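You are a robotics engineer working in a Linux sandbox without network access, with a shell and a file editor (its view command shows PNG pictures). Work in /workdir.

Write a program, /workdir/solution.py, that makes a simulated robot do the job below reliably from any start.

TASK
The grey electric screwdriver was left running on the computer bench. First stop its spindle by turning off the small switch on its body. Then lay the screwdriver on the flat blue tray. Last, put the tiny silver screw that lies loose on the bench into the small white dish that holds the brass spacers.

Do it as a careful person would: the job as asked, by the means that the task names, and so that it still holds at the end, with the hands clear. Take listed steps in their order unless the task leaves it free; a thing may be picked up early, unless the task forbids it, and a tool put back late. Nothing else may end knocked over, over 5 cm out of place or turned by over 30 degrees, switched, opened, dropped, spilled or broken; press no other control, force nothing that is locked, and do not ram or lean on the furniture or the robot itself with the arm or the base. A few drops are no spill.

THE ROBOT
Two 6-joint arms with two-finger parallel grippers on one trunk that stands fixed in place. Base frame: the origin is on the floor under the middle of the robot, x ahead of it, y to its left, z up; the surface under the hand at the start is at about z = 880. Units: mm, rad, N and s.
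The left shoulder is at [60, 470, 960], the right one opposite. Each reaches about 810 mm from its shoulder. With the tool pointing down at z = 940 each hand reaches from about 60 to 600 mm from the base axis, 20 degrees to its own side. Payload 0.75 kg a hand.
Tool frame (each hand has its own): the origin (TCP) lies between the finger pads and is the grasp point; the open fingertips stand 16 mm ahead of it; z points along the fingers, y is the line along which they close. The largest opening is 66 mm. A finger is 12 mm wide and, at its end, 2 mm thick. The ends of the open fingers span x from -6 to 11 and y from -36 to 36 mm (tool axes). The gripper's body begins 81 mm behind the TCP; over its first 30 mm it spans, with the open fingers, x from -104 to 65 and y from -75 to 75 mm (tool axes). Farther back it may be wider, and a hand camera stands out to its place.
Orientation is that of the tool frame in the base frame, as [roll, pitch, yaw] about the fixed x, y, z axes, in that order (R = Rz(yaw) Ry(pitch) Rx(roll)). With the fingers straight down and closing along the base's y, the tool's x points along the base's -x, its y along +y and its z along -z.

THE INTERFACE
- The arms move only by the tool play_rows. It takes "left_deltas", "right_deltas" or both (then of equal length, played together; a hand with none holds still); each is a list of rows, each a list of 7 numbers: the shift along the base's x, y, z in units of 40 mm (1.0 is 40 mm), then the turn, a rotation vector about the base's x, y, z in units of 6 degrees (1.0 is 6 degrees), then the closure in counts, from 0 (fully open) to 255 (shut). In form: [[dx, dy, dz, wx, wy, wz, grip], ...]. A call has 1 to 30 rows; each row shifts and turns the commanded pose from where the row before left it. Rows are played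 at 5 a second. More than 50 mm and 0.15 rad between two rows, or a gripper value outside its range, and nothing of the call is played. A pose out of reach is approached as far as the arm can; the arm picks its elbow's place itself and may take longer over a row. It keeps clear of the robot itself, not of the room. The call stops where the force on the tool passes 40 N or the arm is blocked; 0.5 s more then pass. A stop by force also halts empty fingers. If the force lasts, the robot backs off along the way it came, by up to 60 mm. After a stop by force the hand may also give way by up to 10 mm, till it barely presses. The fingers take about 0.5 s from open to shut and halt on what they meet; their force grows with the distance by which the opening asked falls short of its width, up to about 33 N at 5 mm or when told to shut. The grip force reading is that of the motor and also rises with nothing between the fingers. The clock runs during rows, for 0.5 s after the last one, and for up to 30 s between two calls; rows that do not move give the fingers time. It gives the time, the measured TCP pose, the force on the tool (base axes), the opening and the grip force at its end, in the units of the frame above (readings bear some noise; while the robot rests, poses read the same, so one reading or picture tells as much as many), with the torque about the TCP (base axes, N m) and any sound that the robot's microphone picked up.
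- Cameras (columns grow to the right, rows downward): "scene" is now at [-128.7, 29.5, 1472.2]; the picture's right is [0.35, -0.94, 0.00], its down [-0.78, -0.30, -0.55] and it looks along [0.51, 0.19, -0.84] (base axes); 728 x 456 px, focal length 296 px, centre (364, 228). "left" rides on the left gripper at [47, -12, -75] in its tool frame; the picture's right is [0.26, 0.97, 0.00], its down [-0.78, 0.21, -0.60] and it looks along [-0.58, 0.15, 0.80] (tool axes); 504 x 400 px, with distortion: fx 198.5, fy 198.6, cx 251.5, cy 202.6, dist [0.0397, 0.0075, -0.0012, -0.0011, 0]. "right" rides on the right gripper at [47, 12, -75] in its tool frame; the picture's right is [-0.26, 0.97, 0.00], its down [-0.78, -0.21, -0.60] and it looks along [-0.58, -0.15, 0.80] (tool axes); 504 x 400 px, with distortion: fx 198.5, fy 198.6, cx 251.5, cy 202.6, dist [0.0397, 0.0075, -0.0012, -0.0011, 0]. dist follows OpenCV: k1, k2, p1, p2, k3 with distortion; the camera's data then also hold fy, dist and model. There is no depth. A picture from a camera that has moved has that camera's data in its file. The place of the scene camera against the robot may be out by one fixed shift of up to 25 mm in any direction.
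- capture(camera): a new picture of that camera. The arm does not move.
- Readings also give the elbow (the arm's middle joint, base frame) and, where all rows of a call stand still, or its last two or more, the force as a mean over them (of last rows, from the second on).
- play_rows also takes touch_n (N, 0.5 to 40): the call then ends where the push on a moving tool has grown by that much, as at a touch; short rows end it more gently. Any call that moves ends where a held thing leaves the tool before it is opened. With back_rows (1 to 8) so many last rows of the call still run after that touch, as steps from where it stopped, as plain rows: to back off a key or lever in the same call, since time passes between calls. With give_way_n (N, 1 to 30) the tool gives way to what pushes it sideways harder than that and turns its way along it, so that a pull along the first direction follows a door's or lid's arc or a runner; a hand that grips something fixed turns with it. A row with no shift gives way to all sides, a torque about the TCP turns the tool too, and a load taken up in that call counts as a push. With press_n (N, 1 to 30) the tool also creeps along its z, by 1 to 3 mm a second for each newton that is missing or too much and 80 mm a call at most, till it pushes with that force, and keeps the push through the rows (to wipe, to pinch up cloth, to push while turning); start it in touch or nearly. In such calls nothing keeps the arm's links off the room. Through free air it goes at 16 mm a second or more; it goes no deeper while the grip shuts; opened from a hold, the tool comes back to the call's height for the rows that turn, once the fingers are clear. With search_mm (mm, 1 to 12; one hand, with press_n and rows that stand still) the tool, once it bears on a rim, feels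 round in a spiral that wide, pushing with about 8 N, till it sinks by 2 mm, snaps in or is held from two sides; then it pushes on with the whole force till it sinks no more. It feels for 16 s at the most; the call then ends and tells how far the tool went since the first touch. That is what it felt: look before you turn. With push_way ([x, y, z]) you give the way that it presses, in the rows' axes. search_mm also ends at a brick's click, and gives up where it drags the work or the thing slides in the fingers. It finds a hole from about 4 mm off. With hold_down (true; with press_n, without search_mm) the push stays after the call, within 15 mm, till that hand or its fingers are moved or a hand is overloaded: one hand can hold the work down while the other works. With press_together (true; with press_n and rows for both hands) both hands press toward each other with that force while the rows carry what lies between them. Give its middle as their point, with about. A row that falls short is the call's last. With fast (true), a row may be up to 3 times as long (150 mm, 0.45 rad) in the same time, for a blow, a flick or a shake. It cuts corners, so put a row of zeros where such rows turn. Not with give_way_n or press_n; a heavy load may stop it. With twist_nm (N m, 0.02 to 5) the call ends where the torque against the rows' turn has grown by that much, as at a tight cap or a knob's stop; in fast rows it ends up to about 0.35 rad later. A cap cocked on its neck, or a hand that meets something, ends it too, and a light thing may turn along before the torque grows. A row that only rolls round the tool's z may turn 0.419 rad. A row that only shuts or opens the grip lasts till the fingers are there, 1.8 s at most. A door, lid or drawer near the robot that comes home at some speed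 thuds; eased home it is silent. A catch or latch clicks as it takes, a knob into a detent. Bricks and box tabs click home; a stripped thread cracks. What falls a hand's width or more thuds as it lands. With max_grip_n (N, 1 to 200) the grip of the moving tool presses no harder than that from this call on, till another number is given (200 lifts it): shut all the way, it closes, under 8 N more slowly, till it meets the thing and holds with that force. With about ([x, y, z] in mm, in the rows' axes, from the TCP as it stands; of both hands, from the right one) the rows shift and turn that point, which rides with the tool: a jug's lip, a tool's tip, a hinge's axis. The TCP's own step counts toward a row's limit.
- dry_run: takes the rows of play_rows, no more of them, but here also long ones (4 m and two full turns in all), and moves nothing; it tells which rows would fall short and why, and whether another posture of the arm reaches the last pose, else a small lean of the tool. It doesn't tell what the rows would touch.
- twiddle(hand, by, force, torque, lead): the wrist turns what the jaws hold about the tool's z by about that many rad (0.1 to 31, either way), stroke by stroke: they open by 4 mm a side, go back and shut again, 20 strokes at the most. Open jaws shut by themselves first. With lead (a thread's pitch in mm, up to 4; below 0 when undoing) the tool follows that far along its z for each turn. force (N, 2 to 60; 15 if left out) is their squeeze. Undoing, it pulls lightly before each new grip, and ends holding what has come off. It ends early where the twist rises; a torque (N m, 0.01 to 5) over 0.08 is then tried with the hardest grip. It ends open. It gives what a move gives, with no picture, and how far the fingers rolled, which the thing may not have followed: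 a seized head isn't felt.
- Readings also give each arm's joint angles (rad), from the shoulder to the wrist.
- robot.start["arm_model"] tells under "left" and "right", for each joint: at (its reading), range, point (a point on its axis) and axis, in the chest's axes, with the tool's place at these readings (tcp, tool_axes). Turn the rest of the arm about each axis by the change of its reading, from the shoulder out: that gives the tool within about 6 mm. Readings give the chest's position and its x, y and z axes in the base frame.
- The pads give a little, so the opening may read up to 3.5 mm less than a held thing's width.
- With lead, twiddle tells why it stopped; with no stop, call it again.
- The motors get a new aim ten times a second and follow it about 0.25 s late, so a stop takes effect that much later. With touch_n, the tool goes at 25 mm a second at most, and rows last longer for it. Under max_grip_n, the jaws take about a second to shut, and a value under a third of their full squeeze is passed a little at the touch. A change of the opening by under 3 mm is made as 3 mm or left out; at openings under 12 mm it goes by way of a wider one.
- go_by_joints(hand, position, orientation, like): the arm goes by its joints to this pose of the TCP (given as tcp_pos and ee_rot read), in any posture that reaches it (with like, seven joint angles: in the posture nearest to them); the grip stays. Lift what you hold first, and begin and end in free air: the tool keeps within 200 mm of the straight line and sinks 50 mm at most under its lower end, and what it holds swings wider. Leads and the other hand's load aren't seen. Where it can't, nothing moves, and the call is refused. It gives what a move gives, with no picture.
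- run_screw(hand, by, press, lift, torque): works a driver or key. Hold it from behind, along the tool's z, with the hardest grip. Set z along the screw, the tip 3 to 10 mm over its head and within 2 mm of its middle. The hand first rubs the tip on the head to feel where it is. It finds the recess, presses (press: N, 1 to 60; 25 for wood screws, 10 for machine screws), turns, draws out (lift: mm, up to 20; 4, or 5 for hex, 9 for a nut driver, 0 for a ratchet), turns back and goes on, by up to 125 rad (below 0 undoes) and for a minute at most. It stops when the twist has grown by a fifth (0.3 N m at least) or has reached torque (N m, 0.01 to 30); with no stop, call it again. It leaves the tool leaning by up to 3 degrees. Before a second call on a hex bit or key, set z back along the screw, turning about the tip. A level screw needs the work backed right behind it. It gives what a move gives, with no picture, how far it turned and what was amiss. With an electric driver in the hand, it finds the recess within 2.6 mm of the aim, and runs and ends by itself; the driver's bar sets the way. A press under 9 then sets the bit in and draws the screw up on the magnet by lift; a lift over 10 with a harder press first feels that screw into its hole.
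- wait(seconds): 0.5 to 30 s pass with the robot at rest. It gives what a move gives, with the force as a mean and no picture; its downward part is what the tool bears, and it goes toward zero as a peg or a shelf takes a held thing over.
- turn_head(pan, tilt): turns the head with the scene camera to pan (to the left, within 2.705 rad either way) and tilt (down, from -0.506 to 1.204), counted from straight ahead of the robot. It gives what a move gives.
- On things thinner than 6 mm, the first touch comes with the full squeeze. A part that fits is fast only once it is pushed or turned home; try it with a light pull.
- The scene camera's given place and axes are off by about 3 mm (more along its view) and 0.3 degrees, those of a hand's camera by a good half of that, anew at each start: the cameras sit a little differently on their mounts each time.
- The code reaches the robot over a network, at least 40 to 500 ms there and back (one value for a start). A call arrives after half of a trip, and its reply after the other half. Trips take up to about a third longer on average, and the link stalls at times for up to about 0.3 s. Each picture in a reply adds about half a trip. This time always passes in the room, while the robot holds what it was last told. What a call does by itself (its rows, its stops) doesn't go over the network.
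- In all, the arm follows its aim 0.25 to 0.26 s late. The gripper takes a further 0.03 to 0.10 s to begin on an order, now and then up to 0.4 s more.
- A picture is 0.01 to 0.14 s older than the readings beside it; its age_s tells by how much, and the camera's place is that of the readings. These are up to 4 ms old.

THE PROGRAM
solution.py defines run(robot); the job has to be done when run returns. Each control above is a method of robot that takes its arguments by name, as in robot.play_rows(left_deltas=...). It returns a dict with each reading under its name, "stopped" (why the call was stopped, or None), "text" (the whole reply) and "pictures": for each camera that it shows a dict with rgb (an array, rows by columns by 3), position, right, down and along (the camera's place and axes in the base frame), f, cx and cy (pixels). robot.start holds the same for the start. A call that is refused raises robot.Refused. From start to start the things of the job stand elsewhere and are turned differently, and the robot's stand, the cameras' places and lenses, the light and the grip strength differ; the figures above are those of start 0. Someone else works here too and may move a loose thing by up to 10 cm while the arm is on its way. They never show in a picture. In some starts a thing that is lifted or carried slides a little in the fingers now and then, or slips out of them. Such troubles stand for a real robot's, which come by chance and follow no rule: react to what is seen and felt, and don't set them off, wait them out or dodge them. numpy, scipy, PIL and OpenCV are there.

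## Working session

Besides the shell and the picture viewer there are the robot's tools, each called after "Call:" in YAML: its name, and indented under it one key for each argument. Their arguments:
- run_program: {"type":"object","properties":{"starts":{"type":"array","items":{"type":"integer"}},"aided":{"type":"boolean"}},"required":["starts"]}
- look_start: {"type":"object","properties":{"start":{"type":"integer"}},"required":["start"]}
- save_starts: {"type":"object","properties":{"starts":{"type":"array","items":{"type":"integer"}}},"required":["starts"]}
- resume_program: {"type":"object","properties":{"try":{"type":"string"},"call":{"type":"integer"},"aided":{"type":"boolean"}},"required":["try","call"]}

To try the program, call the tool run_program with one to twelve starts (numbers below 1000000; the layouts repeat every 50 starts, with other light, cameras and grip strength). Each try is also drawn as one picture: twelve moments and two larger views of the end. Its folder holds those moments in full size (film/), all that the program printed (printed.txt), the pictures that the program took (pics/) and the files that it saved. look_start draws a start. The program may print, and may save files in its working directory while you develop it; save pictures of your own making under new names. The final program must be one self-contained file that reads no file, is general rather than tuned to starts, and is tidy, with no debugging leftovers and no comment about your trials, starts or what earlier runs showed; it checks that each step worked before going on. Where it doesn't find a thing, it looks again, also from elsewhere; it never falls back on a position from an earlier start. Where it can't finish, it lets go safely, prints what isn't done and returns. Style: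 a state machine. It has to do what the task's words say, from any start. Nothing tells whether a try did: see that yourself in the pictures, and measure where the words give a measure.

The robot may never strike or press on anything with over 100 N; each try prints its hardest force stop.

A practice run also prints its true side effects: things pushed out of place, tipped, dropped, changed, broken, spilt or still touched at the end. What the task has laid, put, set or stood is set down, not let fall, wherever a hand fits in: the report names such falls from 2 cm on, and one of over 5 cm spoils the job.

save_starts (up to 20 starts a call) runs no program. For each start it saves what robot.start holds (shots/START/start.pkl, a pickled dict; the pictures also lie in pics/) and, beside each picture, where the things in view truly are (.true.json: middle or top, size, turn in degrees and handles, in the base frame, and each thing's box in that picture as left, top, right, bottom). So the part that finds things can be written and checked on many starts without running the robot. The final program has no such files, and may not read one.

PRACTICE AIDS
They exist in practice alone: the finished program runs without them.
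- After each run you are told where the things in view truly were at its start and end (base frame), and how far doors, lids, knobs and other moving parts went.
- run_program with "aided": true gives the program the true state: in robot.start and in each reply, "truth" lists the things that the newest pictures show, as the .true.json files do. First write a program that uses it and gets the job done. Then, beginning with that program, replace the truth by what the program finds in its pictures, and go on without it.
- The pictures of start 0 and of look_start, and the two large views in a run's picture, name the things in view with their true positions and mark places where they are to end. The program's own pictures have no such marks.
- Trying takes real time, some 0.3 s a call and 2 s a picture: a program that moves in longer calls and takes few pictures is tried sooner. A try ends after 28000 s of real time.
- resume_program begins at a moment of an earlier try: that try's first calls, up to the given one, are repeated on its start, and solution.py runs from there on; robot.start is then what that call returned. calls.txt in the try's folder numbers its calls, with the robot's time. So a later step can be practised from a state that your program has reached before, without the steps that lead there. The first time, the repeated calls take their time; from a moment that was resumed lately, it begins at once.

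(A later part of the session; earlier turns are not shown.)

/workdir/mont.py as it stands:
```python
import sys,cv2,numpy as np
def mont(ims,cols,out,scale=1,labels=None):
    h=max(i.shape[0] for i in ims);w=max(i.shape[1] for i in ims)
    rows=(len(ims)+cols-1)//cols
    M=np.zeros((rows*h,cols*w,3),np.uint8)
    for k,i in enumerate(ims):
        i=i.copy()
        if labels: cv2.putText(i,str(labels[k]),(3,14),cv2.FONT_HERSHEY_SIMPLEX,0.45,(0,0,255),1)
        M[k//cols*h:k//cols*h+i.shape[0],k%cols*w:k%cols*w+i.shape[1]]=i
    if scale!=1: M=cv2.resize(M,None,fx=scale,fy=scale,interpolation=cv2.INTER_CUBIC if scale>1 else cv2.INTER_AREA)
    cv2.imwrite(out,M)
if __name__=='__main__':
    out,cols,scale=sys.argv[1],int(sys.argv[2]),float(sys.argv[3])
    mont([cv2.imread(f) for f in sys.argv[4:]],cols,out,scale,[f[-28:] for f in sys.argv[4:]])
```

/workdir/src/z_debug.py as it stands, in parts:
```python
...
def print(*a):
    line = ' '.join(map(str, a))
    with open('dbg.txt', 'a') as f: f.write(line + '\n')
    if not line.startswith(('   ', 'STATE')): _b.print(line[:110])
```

Call:
run_program:
  starts: [40,41,42,43,44,45,46,47,48,49]

```text
start 40: the program ran to its end; ended at 171 s after 154 calls; force stops 0; side effects: none; picture: runs/033_start40/film.png
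truly, at the start (base frame, mm): electric screwdriver switch middle [382.0, 81.0, 912.0], turned to 28.0 degrees (shut -28.0, open 28.0); electric screwdriver middle [388.0, 143.0, 893.0], turned 88.0 degrees; repair tray middle [383.0, -88.0, 887.0], turned 173.0 degrees; hex screw middle [243.0, 240.0, 884.0], turned 152.0 degrees; parts dish middle [264.0, 144.0, 887.0], turned -32.0 degrees; brass board spacer middle [281.0, 152.0, 887.0], turned 21.0 degrees; brass board spacer middle [243.0, 165.0, 887.0], turned -25.0 degrees; brass board spacer middle [252.0, 137.0, 887.0], turned -2.0 degrees; brass board spacer middle [287.0, 122.0, 887.0], turned 44.0 degrees; laptop service hatch middle [390.0, -442.0, 912.0], turned to -0.0 degrees (shut 0.0, open 110.0); laptop base middle [398.0, -480.0, 895.0], turned -90.0 degrees; patch cable middle [330.0, 380.0, 883.0]; network plug middle [477.0, 320.0, 886.0], turned -90.0 degrees; crimping press lever middle [621.0, 130.0, 1087.0], turned to -0.0 degrees (shut 0.0, open 50.0); cable lug middle [550.0, 270.0, 887.0], turned 90.0 degrees; network plug middle [477.0, 440.0, 886.0], turned -90.0 degrees
truly, at the end (base frame, mm): electric screwdriver switch middle [429.0, -46.0, 916.0], turned to -28.0 degrees (shut -28.0, open 28.0); electric screwdriver middle [367.0, -41.0, 897.0], turned 172.0 degrees; repair tray middle [381.0, -79.0, 887.0], turned 174.0 degrees; hex screw middle [263.0, 160.0, 888.0], turned 37.0 degrees; parts dish middle [266.0, 147.0, 887.0], turned -32.0 degrees; laptop service hatch middle [390.0, -442.0, 912.0], turned to -0.0 degrees (shut 0.0, open 110.0); patch cable middle [330.0, 380.0, 883.0]; laptop base middle [398.0, -480.0, 895.0], turned -90.0 degrees; hard disk middle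 [300.0, 680.0, 965.0], turned -90.0 degrees; network plug middle [477.0, 440.0, 886.0], turned -90.0 degrees; hard disk middle [375.0, 680.0, 965.0], turned -90.0 degrees; network plug middle [477.0, 320.0, 886.0], turned -90.0 degrees; brass board spacer middle [244.0, 167.0, 887.0], turned -25.0 degrees; disk rack middle [338.0, 680.0, 911.0], turned -90.0 degrees; brass board spacer middle [282.0, 154.0, 887.0], turned 21.0 degrees; brass board spacer middle [252.0, 139.0, 887.0], turned -2.0 degrees
truly, parts that move: electric screwdriver switch turns from -28 (shut) to 28 (open) degrees: 28 at the start, -28 to 28 on the way, -28 at the end; laptop service hatch turns from 0 (shut) to 110 (open) degrees: -0 at the start, -0 to -0 on the way, -0 at the end; crimping press lever turns from 0 (shut) to 50 (open) degrees: -0 at the start, -0 to -0 on the way, -0 at the end; air duster switch turns from -28 (shut) to 28 (open) degrees: -28 at the start, -28 to -28 on the way, -28 at the end; disk copier power switch turns from -28 (shut) to 28 (open) degrees: -28 at the start, -28 to -28 on the way, -28 at the end; cable tester power switch turns from -28 (shut) to 28 (open) degrees: -28 at the start, -28 to -28 on the way, -28 at the end
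Done: the screwdriver is off and on the tray, the screw is in the dish.

start 41: the program ran to its end; ended at 224 s after 231 calls; force stops 0; side effects: none; picture: runs/033_start41/film.png
truly, at the start (base frame, mm): electric screwdriver switch middle [502.0, 242.0, 912.0], turned to 28.0 degrees (shut -28.0, open 28.0); electric screwdriver middle [488.0, 181.0, 893.0], turned -100.0 degrees; repair tray middle [496.0, -151.0, 887.0], turned -4.0 degrees; hex screw middle [430.0, 267.0, 884.0], turned -78.0 degrees; parts dish middle [368.0, 144.0, 887.0], turned -50.0 degrees; laptop service hatch middle [440.0, -392.0, 912.0], turned to -0.0 degrees (shut 0.0, open 110.0); brass board spacer middle [354.0, 170.0, 887.0], turned -43.0 degrees; laptop base middle [448.0, -430.0, 895.0], turned -90.0 degrees; brass board spacer middle [354.0, 141.0, 887.0], turned -20.0 degrees; brass board spacer middle [386.0, 146.0, 887.0], turned 3.0 degrees; patch cable middle [380.0, 430.0, 883.0]; brass board spacer middle [383.0, 116.0, 887.0], turned 26.0 degrees; network plug middle [527.0, 370.0, 886.0], turned -90.0 degrees; crimping press lever middle [671.0, 180.0, 1087.0], turned to -0.0 degrees (shut 0.0, open 50.0); cable lug middle [600.0, 320.0, 887.0], turned 90.0 degrees; network plug middle [527.0, 490.0, 886.0], turned -90.0 degrees
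truly, at the end (base frame, mm): electric screwdriver switch middle [426.0, -175.0, 916.0], turned to -28.0 degrees (shut -28.0, open 28.0); electric screwdriver middle [486.0, -160.0, 897.0], turned 11.0 degrees; repair tray middle [496.0, -151.0, 887.0], turned -4.0 degrees; hex screw middle [364.0, 166.0, 888.0], turned -165.0 degrees; parts dish middle [363.0, 147.0, 887.0], turned -50.0 degrees; patch cable middle [380.0, 430.0, 883.0]; laptop service hatch middle [440.0, -392.0, 912.0], turned to -0.0 degrees (shut 0.0, open 110.0); laptop base middle [448.0, -430.0, 895.0], turned -90.0 degrees; network plug middle [527.0, 370.0, 886.0], turned -90.0 degrees; brass board spacer middle [350.0, 173.0, 887.0], turned -43.0 degrees; network plug middle [527.0, 490.0, 886.0], turned -90.0 degrees; hard disk middle [350.0, 730.0, 965.0], turned -90.0 degrees; brass board spacer middle [349.0, 144.0, 887.0], turned -20.0 degrees; brass board spacer middle [382.0, 149.0, 887.0], turned 3.0 degrees; hard disk middle [425.0, 730.0, 965.0], turned -90.0 degrees; brass board spacer middle [379.0, 119.0, 887.0], turned 26.0 degrees
truly, parts that move: electric screwdriver switch turns from -28 (shut) to 28 (open) degrees: 28 at the start, -28 to 28 on the way, -28 at the end; laptop service hatch turns from 0 (shut) to 110 (open) degrees: -0 at the start, -0 to -0 on the way, -0 at the end; crimping press lever turns from 0 (shut) to 50 (open) degrees: -0 at the start, -0 to -0 on the way, -0 at the end; cable tester power switch turns from -28 (shut) to 28 (open) degrees: -28 at the start, -28 to -28 on the way, -28 at the end
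Done: the screwdriver is off and on the tray, the screw is in the dish.

start 42: the program ran to its end; ended at 242 s after 251 calls; force stops 1, the hardest at 40 N; side effects: none; picture: runs/033_start42/film.png
truly, at the start (base frame, mm): electric screwdriver switch middle [430.0, 97.0, 912.0], turned to 28.0 degrees (shut -28.0, open 28.0); electric screwdriver middle [429.0, 35.0, 893.0], turned -88.0 degrees; repair tray middle [382.0, -290.0, 887.0], turned 11.0 degrees; hex screw middle [383.0, 127.0, 884.0], turned -66.0 degrees; parts dish middle [312.0, -5.0, 887.0], turned 84.0 degrees; brass board spacer middle [302.0, -33.0, 887.0], turned 91.0 degrees; brass board spacer middle [322.0, 25.0, 887.0], turned 160.0 degrees; brass board spacer middle [298.0, 7.0, 887.0], turned 137.0 degrees; brass board spacer middle [324.0, -13.0, 887.0], turned 114.0 degrees; patch cable middle [380.0, 280.0, 883.0]; network plug middle [527.0, 220.0, 886.0], turned -90.0 degrees; cable lug middle [600.0, 170.0, 887.0], turned 90.0 degrees; crimping press lever middle [671.0, 30.0, 1087.0], turned to -0.0 degrees (shut 0.0, open 50.0); network plug middle [527.0, 340.0, 886.0], turned -90.0 degrees
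truly, at the end (base frame, mm): electric screwdriver switch middle [319.0, -297.0, 916.0], turned to -28.0 degrees (shut -28.0, open 28.0); electric screwdriver middle [382.0, -297.0, 897.0], turned -3.0 degrees; repair tray middle [382.0, -290.0, 887.0], turned 11.0 degrees; hex screw middle [298.0, -4.0, 888.0], turned -135.0 degrees; parts dish middle [313.0, -2.0, 887.0], turned 84.0 degrees; hard disk middle [350.0, 580.0, 965.0], turned -90.0 degrees; hard disk middle [425.0, 580.0, 965.0], turned -90.0 degrees; laptop service hatch middle [440.0, -542.0, 912.0], turned to -0.0 degrees (shut 0.0, open 110.0); patch cable middle [380.0, 280.0, 883.0]; disk rack middle [388.0, 580.0, 911.0], turned -90.0 degrees; laptop base middle [448.0, -580.0, 895.0], turned -90.0 degrees; network plug middle [527.0, 340.0, 886.0], turned -90.0 degrees; network plug middle [527.0, 220.0, 886.0], turned -90.0 degrees
truly, parts that move: electric screwdriver switch turns from -28 (shut) to 28 (open) degrees: 28 at the start, -28 to 28 on the way, -28 at the end; crimping press lever turns from 0 (shut) to 50 (open) degrees: -0 at the start, -0 to -0 on the way, -0 at the end; laptop service hatch turns from 0 (shut) to 110 (open) degrees: -0 at the start, -0 to -0 on the way, -0 at the end; cable tester power switch turns from -28 (shut) to 28 (open) degrees: -28 at the start, -28 to -28 on the way, -28 at the end; disk copier power switch turns from -28 (shut) to 28 (open) degrees: -28 at the start, -28 to -28 on the way, -28 at the end; air duster switch turns from -28 (shut) to 28 (open) degrees: -28 at the start, -28 to -28 on the way, -28 at the end
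Trouble: the right arm stopped: stopped in row 3 (right hand): the force on the tool passed its limit at 40 N (the readings are from after the stop); the commanded pose is now the measured one
Done: the screwdriver is off and on the tray, the screw is in the dish.

start 43: the program ran to its end; ended at 268 s after 255 calls; force stops 0; side effects: none; picture: runs/033_start43/film.png
truly, at the start (base frame, mm): electric screwdriver switch middle [455.0, 144.0, 912.0], turned to 28.0 degrees (shut -28.0, open 28.0); electric screwdriver middle [416.0, 95.0, 893.0], turned -126.0 degrees; repair tray middle [362.0, -191.0, 887.0], turned -8.0 degrees; hex screw middle [311.0, 171.0, 884.0], turned -66.0 degrees; parts dish middle [267.0, 79.0, 887.0], turned 95.0 degrees; brass board spacer middle [271.0, 110.0, 887.0], turned 171.0 degrees; laptop service hatch middle [390.0, -442.0, 912.0], turned to -0.0 degrees (shut 0.0, open 110.0); brass board spacer middle [251.0, 88.0, 887.0], turned 148.0 degrees; brass board spacer middle [280.0, 74.0, 887.0], turned 125.0 degrees; brass board spacer middle [263.0, 50.0, 887.0], turned 102.0 degrees; laptop base middle [398.0, -480.0, 895.0], turned -90.0 degrees; patch cable middle [330.0, 380.0, 883.0]; network plug middle [477.0, 320.0, 886.0], turned -90.0 degrees; crimping press lever middle [621.0, 130.0, 1087.0], turned to -0.0 degrees (shut 0.0, open 50.0); cable lug middle [550.0, 270.0, 887.0], turned 90.0 degrees; network plug middle [477.0, 440.0, 886.0], turned -90.0 degrees
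truly, at the end (base frame, mm): electric screwdriver switch middle [423.0, -192.0, 916.0], turned to -28.0 degrees (shut -28.0, open 28.0); electric screwdriver middle [361.0, -188.0, 897.0], turned 173.0 degrees; repair tray middle [362.0, -191.0, 887.0], turned -8.0 degrees; hex screw middle [253.0, 63.0, 888.0], turned -125.0 degrees; parts dish middle [269.0, 81.0, 887.0], turned 95.0 degrees; laptop service hatch middle [390.0, -442.0, 912.0], turned to -0.0 degrees (shut 0.0, open 110.0); patch cable middle [330.0, 380.0, 883.0]; laptop base middle [398.0, -480.0, 895.0], turned -90.0 degrees; hard disk middle [300.0, 680.0, 965.0], turned -90.0 degrees; network plug middle [477.0, 440.0, 886.0], turned -90.0 degrees; hard disk middle [375.0, 680.0, 965.0], turned -90.0 degrees; network plug middle [477.0, 320.0, 886.0], turned -90.0 degrees; disk rack middle [338.0, 680.0, 911.0], turned -90.0 degrees; cable lug middle [550.0, 270.0, 887.0], turned 90.0 degrees; brass board spacer middle [272.0, 112.0, 887.0], turned 171.0 degrees; brass board spacer middle [252.0, 90.0, 887.0], turned 148.0 degrees
truly, parts that move: electric screwdriver switch turns from -28 (shut) to 28 (open) degrees: 28 at the start, -28 to 28 on the way, -28 at the end; laptop service hatch turns from 0 (shut) to 110 (open) degrees: -0 at the start, -0 to -0 on the way, -0 at the end; crimping press lever turns from 0 (shut) to 50 (open) degrees: -0 at the start, -0 to -0 on the way, -0 at the end; disk copier power switch turns from -28 (shut) to 28 (open) degrees: -28 at the start, -28 to -28 on the way, -28 at the end; cable tester power switch turns from -28 (shut) to 28 (open) degrees: -28 at the start, -28 to -28 on the way, -28 at the end
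Done: the screwdriver is off and on the tray, the screw is in the dish.

start 44: the program ran to its end; ended at 378 s after 307 calls; force stops 0; side effects: none; picture: runs/033_start44/film.png
truly, at the start (base frame, mm): electric screwdriver switch middle [483.0, 160.0, 912.0], turned to 28.0 degrees (shut -28.0, open 28.0); electric screwdriver middle [472.0, 221.0, 893.0], turned 103.0 degrees; repair tray middle [389.0, -113.0, 887.0], turned 88.0 degrees; hex screw middle [332.0, 319.0, 884.0], turned 28.0 degrees; parts dish middle [363.0, 166.0, 887.0], turned 144.0 degrees; brass board spacer middle [342.0, 189.0, 887.0], turned -140.0 degrees; brass board spacer middle [346.0, 160.0, 887.0], turned -163.0 degrees; brass board spacer middle [376.0, 173.0, 887.0], turned 174.0 degrees; brass board spacer middle [383.0, 144.0, 887.0], turned 151.0 degrees; laptop service hatch middle [440.0, -392.0, 912.0], turned to -0.0 degrees (shut 0.0, open 110.0); laptop base middle [448.0, -430.0, 895.0], turned -90.0 degrees; patch cable middle [380.0, 430.0, 883.0]; network plug middle [527.0, 370.0, 886.0], turned -90.0 degrees; crimping press lever middle [671.0, 180.0, 1087.0], turned to -0.0 degrees (shut 0.0, open 50.0); cable lug middle [600.0, 320.0, 887.0], turned 90.0 degrees; network plug middle [527.0, 490.0, 886.0], turned -90.0 degrees
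truly, at the end (base frame, mm): electric screwdriver switch middle [380.0, -177.0, 916.0], turned to -28.0 degrees (shut -28.0, open 28.0); electric screwdriver middle [381.0, -114.0, 897.0], turned 86.0 degrees; repair tray middle [383.0, -119.0, 887.0], turned 86.0 degrees; hex screw middle [363.0, 177.0, 888.0], turned 34.0 degrees; parts dish middle [362.0, 169.0, 887.0], turned 144.0 degrees; patch cable middle [380.0, 430.0, 883.0]; laptop service hatch middle [440.0, -392.0, 912.0], turned to -0.0 degrees (shut 0.0, open 110.0); laptop base middle [448.0, -430.0, 895.0], turned -90.0 degrees; brass board spacer middle [340.0, 192.0, 887.0], turned -140.0 degrees; network plug middle [527.0, 370.0, 886.0], turned -90.0 degrees; network plug middle [527.0, 490.0, 886.0], turned -90.0 degrees; brass board spacer middle [374.0, 175.0, 887.0], turned 174.0 degrees; hard disk middle [350.0, 730.0, 965.0], turned -90.0 degrees; brass board spacer middle [344.0, 162.0, 887.0], turned -163.0 degrees; brass board spacer middle [381.0, 146.0, 887.0], turned 151.0 degrees; hard disk middle [425.0, 730.0, 965.0], turned -90.0 degrees
truly, parts that move: electric screwdriver switch turns from -28 (shut) to 28 (open) degrees: 28 at the start, -28 to 28 on the way, -28 at the end; laptop service hatch turns from 0 (shut) to 110 (open) degrees: -0 at the start, -0 to -0 on the way, -0 at the end; crimping press lever turns from 0 (shut) to 50 (open) degrees: -0 at the start, -0 to -0 on the way, -0 at the end; cable tester power switch turns from -28 (shut) to 28 (open) degrees: -28 at the start, -28 to -28 on the way, -28 at the end
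Trouble: the dish has moved
Done: the screwdriver is off and on the tray, the screw is in the dish.

start 45: the program ran to its end; ended at 299 s after 262 calls; force stops 0; side effects: none; picture: runs/033_start45/film.png
truly, at the start (base frame, mm): electric screwdriver switch middle [511.0, 34.0, 912.0], turned to 28.0 degrees (shut -28.0, open 28.0); electric screwdriver middle [449.0, 33.0, 893.0], turned -177.0 degrees; repair tray middle [379.0, -155.0, 887.0], turned 20.0 degrees; hex screw middle [391.0, 213.0, 884.0], turned 49.0 degrees; parts dish middle [245.0, 208.0, 887.0], turned 92.0 degrees; brass board spacer middle [258.0, 202.0, 887.0], turned 122.0 degrees; brass board spacer middle [239.0, 179.0, 887.0], turned 99.0 degrees; brass board spacer middle [250.0, 239.0, 887.0], turned 168.0 degrees; brass board spacer middle [229.0, 218.0, 887.0], turned 145.0 degrees; patch cable middle [330.0, 380.0, 883.0]; network plug middle [477.0, 320.0, 886.0], turned -90.0 degrees; crimping press lever middle [621.0, 130.0, 1087.0], turned to -0.0 degrees (shut 0.0, open 50.0); cable lug middle [550.0, 270.0, 887.0], turned 90.0 degrees; network plug middle [477.0, 440.0, 886.0], turned -90.0 degrees; air duster switch middle [664.0, -155.0, 1055.0], turned to -28.0 degrees (shut -28.0, open 28.0); crimping press middle [618.0, 130.0, 945.0], turned -90.0 degrees
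truly, at the end (base frame, mm): electric screwdriver switch middle [412.0, -187.0, 916.0], turned to -28.0 degrees (shut -28.0, open 28.0); electric screwdriver middle [461.0, -148.0, 897.0], turned 35.0 degrees; repair tray middle [458.0, -149.0, 887.0], turned 20.0 degrees; hex screw middle [237.0, 197.0, 888.0], turned 49.0 degrees; parts dish middle [242.0, 207.0, 887.0], turned 92.0 degrees; patch cable middle [330.0, 380.0, 883.0]; laptop service hatch middle [390.0, -442.0, 912.0], turned to -0.0 degrees (shut 0.0, open 110.0); laptop base middle [398.0, -480.0, 895.0], turned -90.0 degrees; hard disk middle [300.0, 680.0, 965.0], turned -90.0 degrees; brass board spacer middle [248.0, 239.0, 887.0], turned 168.0 degrees; network plug middle [477.0, 440.0, 886.0], turned -90.0 degrees; hard disk middle [375.0, 680.0, 965.0], turned -90.0 degrees; brass board spacer middle [227.0, 217.0, 887.0], turned 145.0 degrees; network plug middle [477.0, 320.0, 886.0], turned -90.0 degrees; brass board spacer middle [256.0, 202.0, 887.0], turned 122.0 degrees; brass board spacer middle [237.0, 178.0, 887.0], turned 99.0 degrees
truly, parts that move: electric screwdriver switch turns from -28 (shut) to 28 (open) degrees: 28 at the start, -28 to 28 on the way, -28 at the end; crimping press lever turns from 0 (shut) to 50 (open) degrees: -0 at the start, -0 to -0 on the way, -0 at the end; air duster switch turns from -28 (shut) to 28 (open) degrees: -28 at the start, -28 to -28 on the way, -28 at the end; laptop service hatch turns from 0 (shut) to 110 (open) degrees: -0 at the start, -0 to -0 on the way, -0 at the end; cable tester power switch turns from -28 (shut) to 28 (open) degrees: -28 at the start, -28 to -28 on the way, -28 at the end
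Done: the screwdriver is off and on the tray, the screw is in the dish.

start 46: the program ran to its end; ended at 367 s after 306 calls; force stops 0; side effects: none; picture: runs/033_start46/film.png
truly, at the start (base frame, mm): electric screwdriver switch middle [514.0, 177.0, 912.0], turned to 28.0 degrees (shut -28.0, open 28.0); electric screwdriver middle [510.0, 115.0, 893.0], turned -91.0 degrees; repair tray middle [405.0, -136.0, 887.0], turned -5.0 degrees; hex screw middle [318.0, 210.0, 884.0], turned 24.0 degrees; parts dish middle [323.0, 136.0, 887.0], turned 175.0 degrees; laptop service hatch middle [440.0, -442.0, 912.0], turned to -0.0 degrees (shut 0.0, open 110.0); patch cable middle [380.0, 380.0, 883.0]; brass board spacer middle [331.0, 148.0, 887.0], turned -155.0 degrees; brass board spacer middle [293.0, 145.0, 887.0], turned -109.0 degrees; laptop base middle [448.0, -480.0, 895.0], turned -90.0 degrees; brass board spacer middle [311.0, 122.0, 887.0], turned -132.0 degrees; brass board spacer middle [351.0, 127.0, 887.0], turned -178.0 degrees; network plug middle [527.0, 320.0, 886.0], turned -90.0 degrees; network plug middle [527.0, 440.0, 886.0], turned -90.0 degrees; cable lug middle [600.0, 270.0, 887.0], turned 90.0 degrees; crimping press lever middle [671.0, 130.0, 1087.0], turned to -0.0 degrees (shut 0.0, open 50.0)
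truly, at the end (base frame, mm): electric screwdriver switch middle [465.0, -135.0, 916.0], turned to -28.0 degrees (shut -28.0, open 28.0); electric screwdriver middle [402.0, -134.0, 897.0], turned 176.0 degrees; repair tray middle [405.0, -136.0, 887.0], turned -5.0 degrees; hex screw middle [334.0, 125.0, 888.0], turned 67.0 degrees; parts dish middle [324.0, 139.0, 887.0], turned 175.0 degrees; patch cable middle [380.0, 380.0, 883.0]; laptop service hatch middle [440.0, -442.0, 912.0], turned to -0.0 degrees (shut 0.0, open 110.0); laptop base middle [448.0, -480.0, 895.0], turned -90.0 degrees; hard disk middle [350.0, 680.0, 965.0], turned -90.0 degrees; hard disk middle [425.0, 680.0, 965.0], turned -90.0 degrees; network plug middle [527.0, 440.0, 886.0], turned -90.0 degrees; network plug middle [527.0, 320.0, 886.0], turned -90.0 degrees; disk rack middle [388.0, 680.0, 911.0], turned -90.0 degrees; brass board spacer middle [331.0, 151.0, 887.0], turned -155.0 degrees; brass board spacer middle [293.0, 147.0, 887.0], turned -109.0 degrees; brass board spacer middle [312.0, 124.0, 887.0], turned -132.0 degrees
truly, parts that move: electric screwdriver switch turns from -28 (shut) to 28 (open) degrees: 28 at the start, -28 to 28 on the way, -28 at the end; laptop service hatch turns from 0 (shut) to 110 (open) degrees: -0 at the start, -0 to -0 on the way, -0 at the end; crimping press lever turns from 0 (shut) to 50 (open) degrees: -0 at the start, -0 to -0 on the way, -0 at the end; cable tester power switch turns from -28 (shut) to 28 (open) degrees: -28 at the start, -28 to -28 on the way, -28 at the end; air duster switch turns from -28 (shut) to 28 (open) degrees: -28 at the start, -28 to -28 on the way, -28 at the end
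Trouble: the left arm stopped: stopped in row 1 (left hand): the held thing left the tool; the commanded pose is now the measured one
Trouble: the left arm stopped: stopped in row 1 (left hand): the held thing left the tool; the commanded pose is now the measured one
Done: the screwdriver is off and on the tray, the screw is in the dish.

start 47: the program ran to its end; ended at 271 s after 229 calls; force stops 0; side effects: none; picture: runs/033_start47/film.png
truly, at the start (base frame, mm): electric screwdriver switch middle [467.0, -22.0, 912.0], turned to 28.0 degrees (shut -28.0, open 28.0); electric screwdriver middle [471.0, 40.0, 893.0], turned 89.0 degrees; repair tray middle [466.0, -184.0, 887.0], turned -6.0 degrees; hex screw middle [309.0, 146.0, 884.0], turned -102.0 degrees; parts dish middle [321.0, 73.0, 887.0], turned -25.0 degrees; brass board spacer middle [297.0, 91.0, 887.0], turned -18.0 degrees; brass board spacer middle [310.0, 64.0, 887.0], turned 5.0 degrees; brass board spacer middle [337.0, 83.0, 887.0], turned 28.0 degrees; brass board spacer middle [347.0, 54.0, 887.0], turned 51.0 degrees; patch cable middle [380.0, 280.0, 883.0]; network plug middle [527.0, 220.0, 886.0], turned -90.0 degrees; crimping press lever middle [671.0, 30.0, 1087.0], turned to -0.0 degrees (shut 0.0, open 50.0); cable lug middle [600.0, 170.0, 887.0], turned 90.0 degrees; network plug middle [527.0, 340.0, 886.0], turned -90.0 degrees
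truly, at the end (base frame, mm): electric screwdriver switch middle [529.0, -187.0, 916.0], turned to -28.0 degrees (shut -28.0, open 28.0); electric screwdriver middle [466.0, -184.0, 897.0], turned 174.0 degrees; repair tray middle [466.0, -184.0, 887.0], turned -6.0 degrees; hex screw middle [316.0, 90.0, 888.0], turned -136.0 degrees; parts dish middle [321.0, 73.0, 887.0], turned -25.0 degrees; hard disk middle [350.0, 580.0, 965.0], turned -90.0 degrees; hard disk middle [425.0, 580.0, 965.0], turned -90.0 degrees; patch cable middle [380.0, 280.0, 883.0]; disk rack middle [388.0, 580.0, 911.0], turned -90.0 degrees; laptop service hatch middle [440.0, -542.0, 912.0], turned to -0.0 degrees (shut 0.0, open 110.0); laptop base middle [448.0, -580.0, 895.0], turned -90.0 degrees; network plug middle [527.0, 340.0, 886.0], turned -90.0 degrees; network plug middle [527.0, 220.0, 886.0], turned -90.0 degrees; brass board spacer middle [297.0, 91.0, 887.0], turned -18.0 degrees; brass board spacer middle [337.0, 82.0, 887.0], turned 28.0 degrees; brass board spacer middle [310.0, 64.0, 887.0], turned 5.0 degrees
truly, parts that move: electric screwdriver switch turns from -28 (shut) to 28 (open) degrees: 28 at the start, -28 to 28 on the way, -28 at the end; crimping press lever turns from 0 (shut) to 50 (open) degrees: -0 at the start, -0 to -0 on the way, -0 at the end; laptop service hatch turns from 0 (shut) to 110 (open) degrees: -0 at the start, -0 to -0 on the way, -0 at the end; cable tester power switch turns from -28 (shut) to 28 (open) degrees: -28 at the start, -28 to -28 on the way, -28 at the end; disk copier power switch turns from -28 (shut) to 28 (open) degrees: -28 at the start, -28 to -28 on the way, -28 at the end; air duster switch turns from -28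 (shut) to 28 (open) degrees: -28 at the start, -28 to -28 on the way, -28 at the end; disk copier erase key slides from 0 (shut) to 3 (open) mm: -0 at the start, -0 to -0 on the way, -0 at the end
Done: the screwdriver is off and on the tray, the screw is in the dish.

start 48: the program ran to its end; ended at 172 s after 169 calls; force stops 0; side effects: none; picture: runs/033_start48/film.png
truly, at the start (base frame, mm): electric screwdriver switch middle [421.0, 218.0, 912.0], turned to 28.0 degrees (shut -28.0, open 28.0); electric screwdriver middle [413.0, 280.0, 893.0], turned 101.0 degrees; repair tray middle [332.0, -34.0, 887.0], turned 45.0 degrees; hex screw middle [349.0, 362.0, 884.0], turned 72.0 degrees; parts dish middle [246.0, 239.0, 887.0], turned 116.0 degrees; patch cable middle [330.0, 480.0, 883.0]; laptop service hatch middle [390.0, -342.0, 912.0], turned to -0.0 degrees (shut 0.0, open 110.0); laptop base middle [398.0, -380.0, 895.0], turned -90.0 degrees; network plug middle [477.0, 420.0, 886.0], turned -90.0 degrees; network plug middle [477.0, 540.0, 886.0], turned -90.0 degrees; cable lug middle [550.0, 370.0, 887.0], turned 90.0 degrees; hard disk middle [300.0, 780.0, 965.0], turned -90.0 degrees; hard disk middle [375.0, 780.0, 965.0], turned -90.0 degrees; crimping press lever middle [621.0, 230.0, 1087.0], turned to -0.0 degrees (shut 0.0, open 50.0); cable tester power switch middle [634.0, 437.0, 923.0], turned to -28.0 degrees (shut -28.0, open 28.0); audio lead middle [318.0, -764.0, 883.0]
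truly, at the end (base frame, mm): electric screwdriver switch middle [288.0, -70.0, 916.0], turned to -28.0 degrees (shut -28.0, open 28.0); electric screwdriver middle [316.0, -14.0, 897.0], turned 60.0 degrees; repair tray middle [332.0, -34.0, 887.0], turned 45.0 degrees; hex screw middle [240.0, 225.0, 888.0], turned 21.0 degrees; parts dish middle [244.0, 242.0, 887.0], turned 115.0 degrees; laptop service hatch middle [390.0, -342.0, 912.0], turned to -0.0 degrees (shut 0.0, open 110.0); laptop base middle [398.0, -380.0, 895.0], turned -90.0 degrees; patch cable middle [330.0, 480.0, 883.0]; brass board spacer middle [236.0, 272.0, 887.0], turned -169.0 degrees; brass board spacer middle [259.0, 241.0, 887.0], turned 146.0 degrees; brass board spacer middle [226.0, 244.0, 887.0], turned 169.0 degrees; network plug middle [477.0, 420.0, 886.0], turned -90.0 degrees; brass board spacer middle [251.0, 213.0, 887.0], turned 122.0 degrees; network plug middle [477.0, 540.0, 886.0], turned -90.0 degrees; cable lug middle [550.0, 370.0, 887.0], turned 90.0 degrees; crimping press lever middle [621.0, 230.0, 1087.0], turned to -0.0 degrees (shut 0.0, open 50.0)
truly, parts that move: electric screwdriver switch turns from -28 (shut) to 28 (open) degrees: 28 at the start, -28 to 28 on the way, -28 at the end; laptop service hatch turns from 0 (shut) to 110 (open) degrees: -0 at the start, -0 to -0 on the way, -0 at the end; crimping press lever turns from 0 (shut) to 50 (open) degrees: -0 at the start, -0 to -0 on the way, -0 at the end; cable tester power switch turns from -28 (shut) to 28 (open) degrees: -28 at the start, -28 to -28 on the way, -28 at the end
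Done: the screwdriver is off and on the tray, the screw is in the dish.

start 49: the program ran to its end; ended at 196 s after 212 calls; force stops 0; side effects: none; picture: runs/033_start49/film.png
truly, at the start (base frame, mm): electric screwdriver switch middle [437.0, 120.0, 912.0], turned to 28.0 degrees (shut -28.0, open 28.0); electric screwdriver middle [440.0, 182.0, 893.0], turned 90.0 degrees; repair tray middle [428.0, -110.0, 887.0], turned -3.0 degrees; hex screw middle [222.0, 194.0, 884.0], turned 67.0 degrees; parts dish middle [350.0, 123.0, 887.0], turned 171.0 degrees; brass board spacer middle [320.0, 134.0, 887.0], turned -113.0 degrees; brass board spacer middle [358.0, 135.0, 887.0], turned -159.0 degrees; brass board spacer middle [337.0, 109.0, 887.0], turned -136.0 degrees; laptop service hatch middle [390.0, -392.0, 912.0], turned to -0.0 degrees (shut 0.0, open 110.0); brass board spacer middle [378.0, 112.0, 887.0], turned 178.0 degrees; laptop base middle [398.0, -430.0, 895.0], turned -90.0 degrees; crimping press lever middle [621.0, 180.0, 1087.0], turned to -0.0 degrees (shut 0.0, open 50.0); patch cable middle [330.0, 430.0, 883.0]; network plug middle [477.0, 370.0, 886.0], turned -90.0 degrees; cable lug middle [550.0, 320.0, 887.0], turned 90.0 degrees; crimping press middle [618.0, 180.0, 945.0], turned -90.0 degrees
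truly, at the end (base frame, mm): electric screwdriver switch middle [367.0, -138.0, 916.0], turned to -28.0 degrees (shut -28.0, open 28.0); electric screwdriver middle [428.0, -123.0, 897.0], turned 11.0 degrees; repair tray middle [426.0, -120.0, 887.0], turned -4.0 degrees; hex screw middle [360.0, 111.0, 888.0], turned 55.0 degrees; parts dish middle [348.0, 125.0, 887.0], turned 170.0 degrees; laptop service hatch middle [390.0, -392.0, 912.0], turned to -0.0 degrees (shut 0.0, open 110.0); patch cable middle [330.0, 430.0, 883.0]; laptop base middle [398.0, -430.0, 895.0], turned -90.0 degrees; network plug middle [477.0, 370.0, 886.0], turned -90.0 degrees; network plug middle [477.0, 490.0, 886.0], turned -90.0 degrees; hard disk middle [300.0, 730.0, 965.0], turned -90.0 degrees; hard disk middle [375.0, 730.0, 965.0], turned -90.0 degrees; cable lug middle [550.0, 320.0, 887.0], turned 90.0 degrees; brass board spacer middle [319.0, 137.0, 887.0], turned -114.0 degrees; brass board spacer middle [357.0, 137.0, 887.0], turned -160.0 degrees; brass board spacer middle [335.0, 112.0, 887.0], turned -137.0 degrees
truly, parts that move: electric screwdriver switch turns from -28 (shut) to 28 (open) degrees: 28 at the start, -28 to 28 on the way, -28 at the end; laptop service hatch turns from 0 (shut) to 110 (open) degrees: -0 at the start, -0 to -0 on the way, -0 at the end; crimping press lever turns from 0 (shut) to 50 (open) degrees: -0 at the start, -0 to -0 on the way, -0 at the end; cable tester power switch turns from -28 (shut) to 28 (open) degrees: -28 at the start, -28 to -28 on the way, -28 at the end
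Done: the screwdriver is off and on the tray, the screw is in the dish.
```

```bash
cd /workdir && md5sum solution.py final.py && ls runs/033_start42 runs/033_start42/film && ls runs/033_start42/pics | grep png | tr '\n' ' ' && sed -n '1,110p' runs/033_start42/calls.txt | tr '\n' ';' | cut -c1-3500
```

```text
8839842cad86d7cc6256e9e96af7b32d  solution.py
8839842cad86d7cc6256e9e96af7b32d  final.py
runs/033_start42:
calls.txt
film
film.png
pics
printed.txt
solution.py

runs/033_start42/film:
00_0s.png
01_14s.png
02_31s.png
03_58s.png
04_75s.png
05_98s.png
06_113s.png
07_135s.png
08_155s.png
09_185s.png
10_215s.png
11_242s.png
000_left.png 000_right.png 000_scene.png 005_scene.png 010_left.png 011_scene.png 014_left.png 029_left.png 051_left.png 061_left.png 066_right.png 068_right.png 071_right.png 093_left.png 098_left.png 099_scene.png 126_scene.png 131_right.png 132_scene.png 134_right.png 137_right.png 154_right.png 155_scene.png 167_right.png 200_scene.png 203_left.png 206_left.png 209_left.png 213_left.png 216_left.png 220_left.png 236_left.png 237_scene.png 243_left.png 247_left.png 251_left.png 272_scene.png 275_left.png 279_scene.png 1 2.4 s play_rows;2 4.8 s play_rows;3 6.1 s turn_head;4 6.2 s capture;5 8.9 s play_rows;6 12.2 s play_rows;7 13.4 s play_rows;8 13.5 s capture;9 14.3 s capture;10 15.4 s play_rows;11 16.2 s play_rows;12 16.3 s capture;13 17.4 s play_rows;14 18.2 s play_rows;15 19.0 s play_rows;16 19.8 s play_rows;17 20.5 s play_rows;18 21.3 s play_rows;19 22.1 s play_rows;20 22.9 s play_rows;21 23.7 s play_rows;22 24.5 s play_rows;23 25.3 s play_rows;24 26.1 s play_rows;25 26.1 s capture;26 27.0 s play_rows;27 28.2 s play_rows;28 29.0 s play_rows;29 29.8 s play_rows;30 30.8 s play_rows;31 31.6 s play_rows;32 32.3 s play_rows;33 33.1 s play_rows;34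 33.9 s play_rows;35 34.7 s play_rows;36 35.5 s play_rows;37 36.3 s play_rows;38 37.1 s play_rows;39 38.1 s play_rows;40 39.2 s play_rows;41 40.0 s play_rows;42 40.8 s play_rows;43 41.6 s play_rows;44 41.7 s capture;45 42.5 s play_rows;46 43.3 s play_rows;47 44.5 s play_rows;48 50.0 s play_rows;49 50.8 s play_rows;50 51.6 s play_rows;51 52.4 s play_rows;52 53.2 s play_rows;53 53.3 s capture;54 54.4 s play_rows;55 58.4 s play_rows;56 59.8 s play_rows;57 59.8 s capture;58 60.9 s play_rows;59 61.0 s capture;60 62.2 s play_rows;61 63.0 s play_rows;62 63.1 s capture;63 64.0 s play_rows;64 64.8 s play_rows;65 65.5 s play_rows;66 66.3 s play_rows;67 67.1 s play_rows;68 67.9 s play_rows;69 68.7 s play_rows;70 69.5 s play_rows;71 70.2 s play_rows;72 71.0 s play_rows;73 71.8 s play_rows;74 72.6 s play_rows;75 73.5 s play_rows;76 74.9 s play_rows;77 75.7 s play_rows;78 76.5 s play_rows;79 77.2 s play_rows;80 78.4 s play_rows;81 78.5 s capture;82 80.0 s play_rows;83 84.0 s play_rows;84 84.8 s play_rows;85 84.8 s capture;86 85.0 s capture;87 86.4 s play_rows;88 87.2 s play_rows;89 92.6 s play_rows;90 93.4 s play_rows;91 94.6 s play_rows;92 95.4 s play_rows;93 96.1 s play_rows;94 96.9 s play_rows;95 97.7 s play_rows;96 98.5 s play_rows;97 99.3 s play_rows;98 100.1 s play_rows;99 100.9 s play_rows;100 101.6 s play_rows;101 102.4 s play_rows;102 103.2 s play_rows;103 104.0 s play_rows;104 105.4 s play_rows;105 106.8 s play_rows;106 108.2 s play_rows;107 111.6 s play_rows;108 112.7 s turn_head;109 112.7 s capture;110 115.6 s play_rows;
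```

View /workdir/runs/033_start42/film.png

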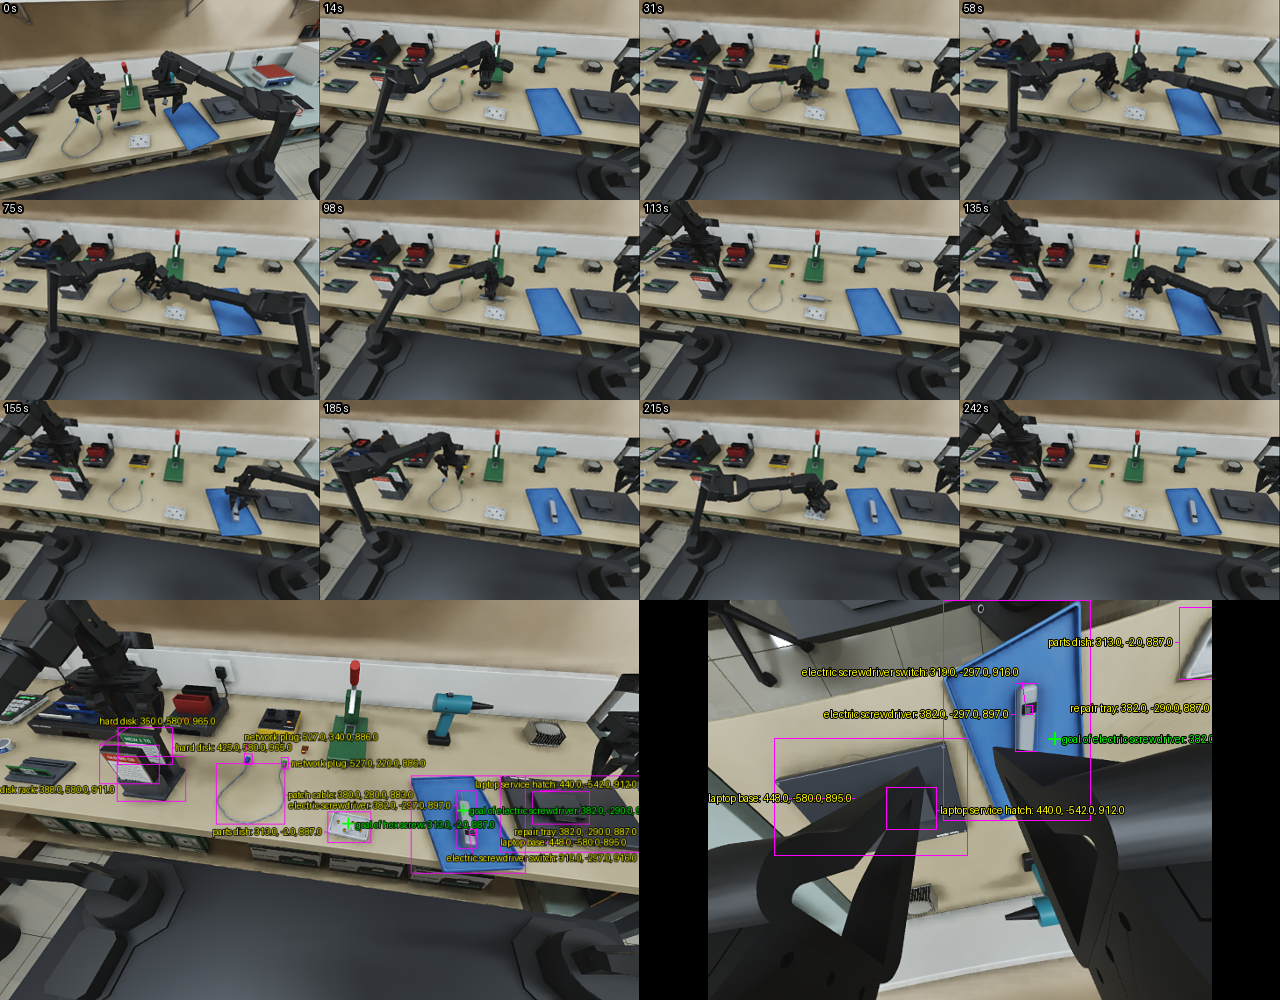

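View /workdir/runs/033_start45/film.png

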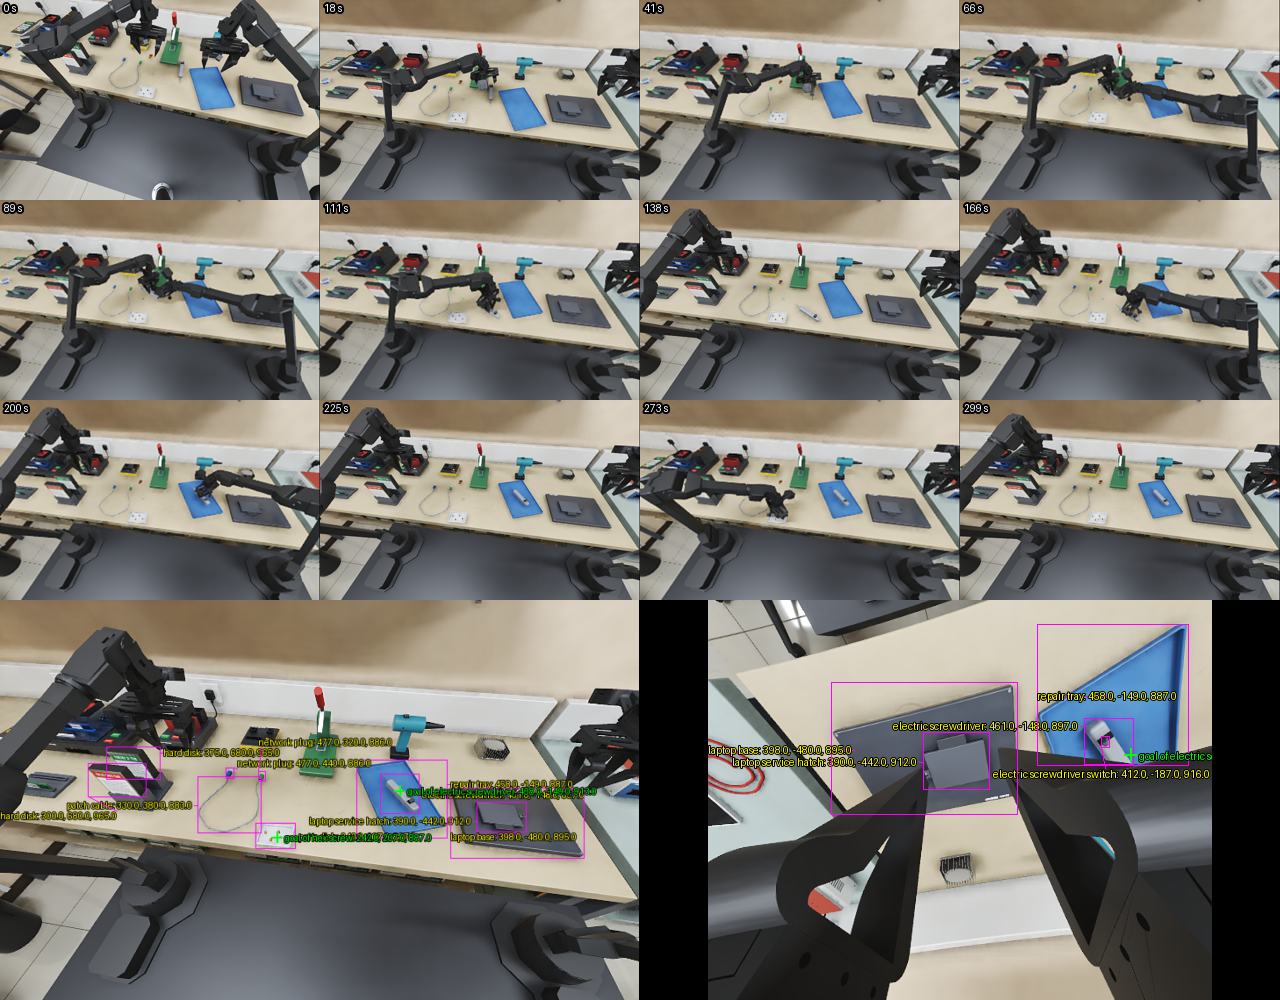

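```bash
cd /workdir && cp final.py final_033.py && cat final.py > solution.py && cat >> solution.py <<'E'


def run(robot):
    np.set_printoptions(precision=1, suppress=True)
    def show(tag, r):
        print(tag, *[f"{s[0]} pos {np.array(r[s+'_tcp_pos'])} F {np.array(r[s+'_force'])}" for s in ('left', 'right')], 'elbow', np.array(r['right_elbow']), 'q', np.round(r['right_joint angles'], 2).tolist(), r.get('stopped'))
    show('start', robot.start)
    for c in ('scene', 'left', 'right'): robot.capture(camera=c)
E
cat runs/033_start42/pics/093_left.json | head -c 600; python3 - <<'E'
import cv2,sys
sys.path.insert(0,'/workdir')
from mont import mont
d='/workdir/runs/033_start42/'
fs=['pics/066_right.png','pics/071_right.png','pics/093_left.png','pics/098_left.png']
mont([cv2.imread(d+f) for f in fs],2,'/workdir/v/a.png',1.0,fs)
E
```

```text
{"position": [401.5, 105.1, 1004.7], "right": [-0.9839, 0.1783, 0.0145], "down": [0.1341, 0.6822, 0.7188], "along": [0.1182, 0.7091, -0.6951], "f": 198.5, "cx": 251.5, "cy": 202.6, "fy": 198.6, "dist": [0.0397, 0.0075, -0.0012, -0.0011, 0], "model": "radial", "age_s": 0.027}
```

Call:
resume_program:
  try: "033_start42"
  call: 80

```text
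start 42: the program ran to its end; ended at 79 s after 3 calls; force stops 0; side effects: screwdriver is still touched; picture: runs/034_start42/film.png
truly, at the start (base frame, mm): electric screwdriver switch middle [430.0, 97.0, 912.0], turned to 28.0 degrees (shut -28.0, open 28.0); electric screwdriver middle [429.0, 35.0, 893.0], turned -88.0 degrees; repair tray middle [382.0, -290.0, 887.0], turned 11.0 degrees; hex screw middle [383.0, 127.0, 884.0], turned -66.0 degrees; parts dish middle [312.0, -5.0, 887.0], turned 84.0 degrees; brass board spacer middle [302.0, -33.0, 887.0], turned 91.0 degrees; brass board spacer middle [322.0, 25.0, 887.0], turned 160.0 degrees; brass board spacer middle [298.0, 7.0, 887.0], turned 137.0 degrees; brass board spacer middle [324.0, -13.0, 887.0], turned 114.0 degrees; patch cable middle [380.0, 280.0, 883.0]; network plug middle [527.0, 220.0, 886.0], turned -90.0 degrees; cable lug middle [600.0, 170.0, 887.0], turned 90.0 degrees; crimping press lever middle [671.0, 30.0, 1087.0], turned to -0.0 degrees (shut 0.0, open 50.0); network plug middle [527.0, 340.0, 886.0], turned -90.0 degrees
truly, at the end (base frame, mm): electric screwdriver switch middle [396.0, 125.0, 945.0], turned to -28.0 degrees (shut -28.0, open 28.0); electric screwdriver middle [417.0, 184.0, 928.0], turned 66.0 degrees; repair tray middle [382.0, -290.0, 887.0], turned 11.0 degrees; parts dish middle [312.0, -5.0, 887.0], turned 84.0 degrees; patch cable middle [380.0, 280.0, 883.0]; network plug middle [527.0, 220.0, 886.0], turned -90.0 degrees; cable lug middle [600.0, 170.0, 887.0], turned 90.0 degrees; network plug middle [527.0, 340.0, 886.0], turned -90.0 degrees; cable tester power switch middle [684.0, 237.0, 923.0],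 turned to -28.0 degrees (shut -28.0, open 28.0); crimping press middle [668.0, 30.0, 945.0], turned -90.0 degrees; crimping press lever middle [671.0, 30.0, 1087.0], turned to -0.0 degrees (shut 0.0, open 50.0); cable tester middle [718.0, 280.0, 904.0], turned -90.0 degrees; hard disk middle [425.0, 580.0, 965.0], turned -90.0 degrees; disk rack middle [388.0, 580.0, 911.0], turned -90.0 degrees; hard disk middle [350.0, 580.0, 965.0], turned -90.0 degrees; disk copier power switch middle [636.0, 525.0, 938.0], turned to -28.0 degrees (shut -28.0, open 28.0)
truly, parts that move: electric screwdriver switch turns from -28 (shut) to 28 (open) degrees: 28 at the start, -28 to 28 on the way, -28 at the end; crimping press lever turns from 0 (shut) to 50 (open) degrees: -0 at the start, -0 to -0 on the way, -0 at the end; laptop service hatch turns from 0 (shut) to 110 (open) degrees: -0 at the start, -0 to -0 on the way, -0 at the end; cable tester power switch turns from -28 (shut) to 28 (open) degrees: -28 at the start, -28 to -28 on the way, -28 at the end; disk copier power switch turns from -28 (shut) to 28 (open) degrees: -28 at the start, -28 to -28 on the way, -28 at the end
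start l pos [411.9 164.1 938.6] F [ 5.4 -3.8 -0.8] r pos [369.2 121.8 985.4] F [11.1 22.1 -3.9] elbow [ 158.2 -281.8 1180.7] q [1.09, 0.57, 0.0, 1.31, -0.0, 0.25, -0.13] None
```

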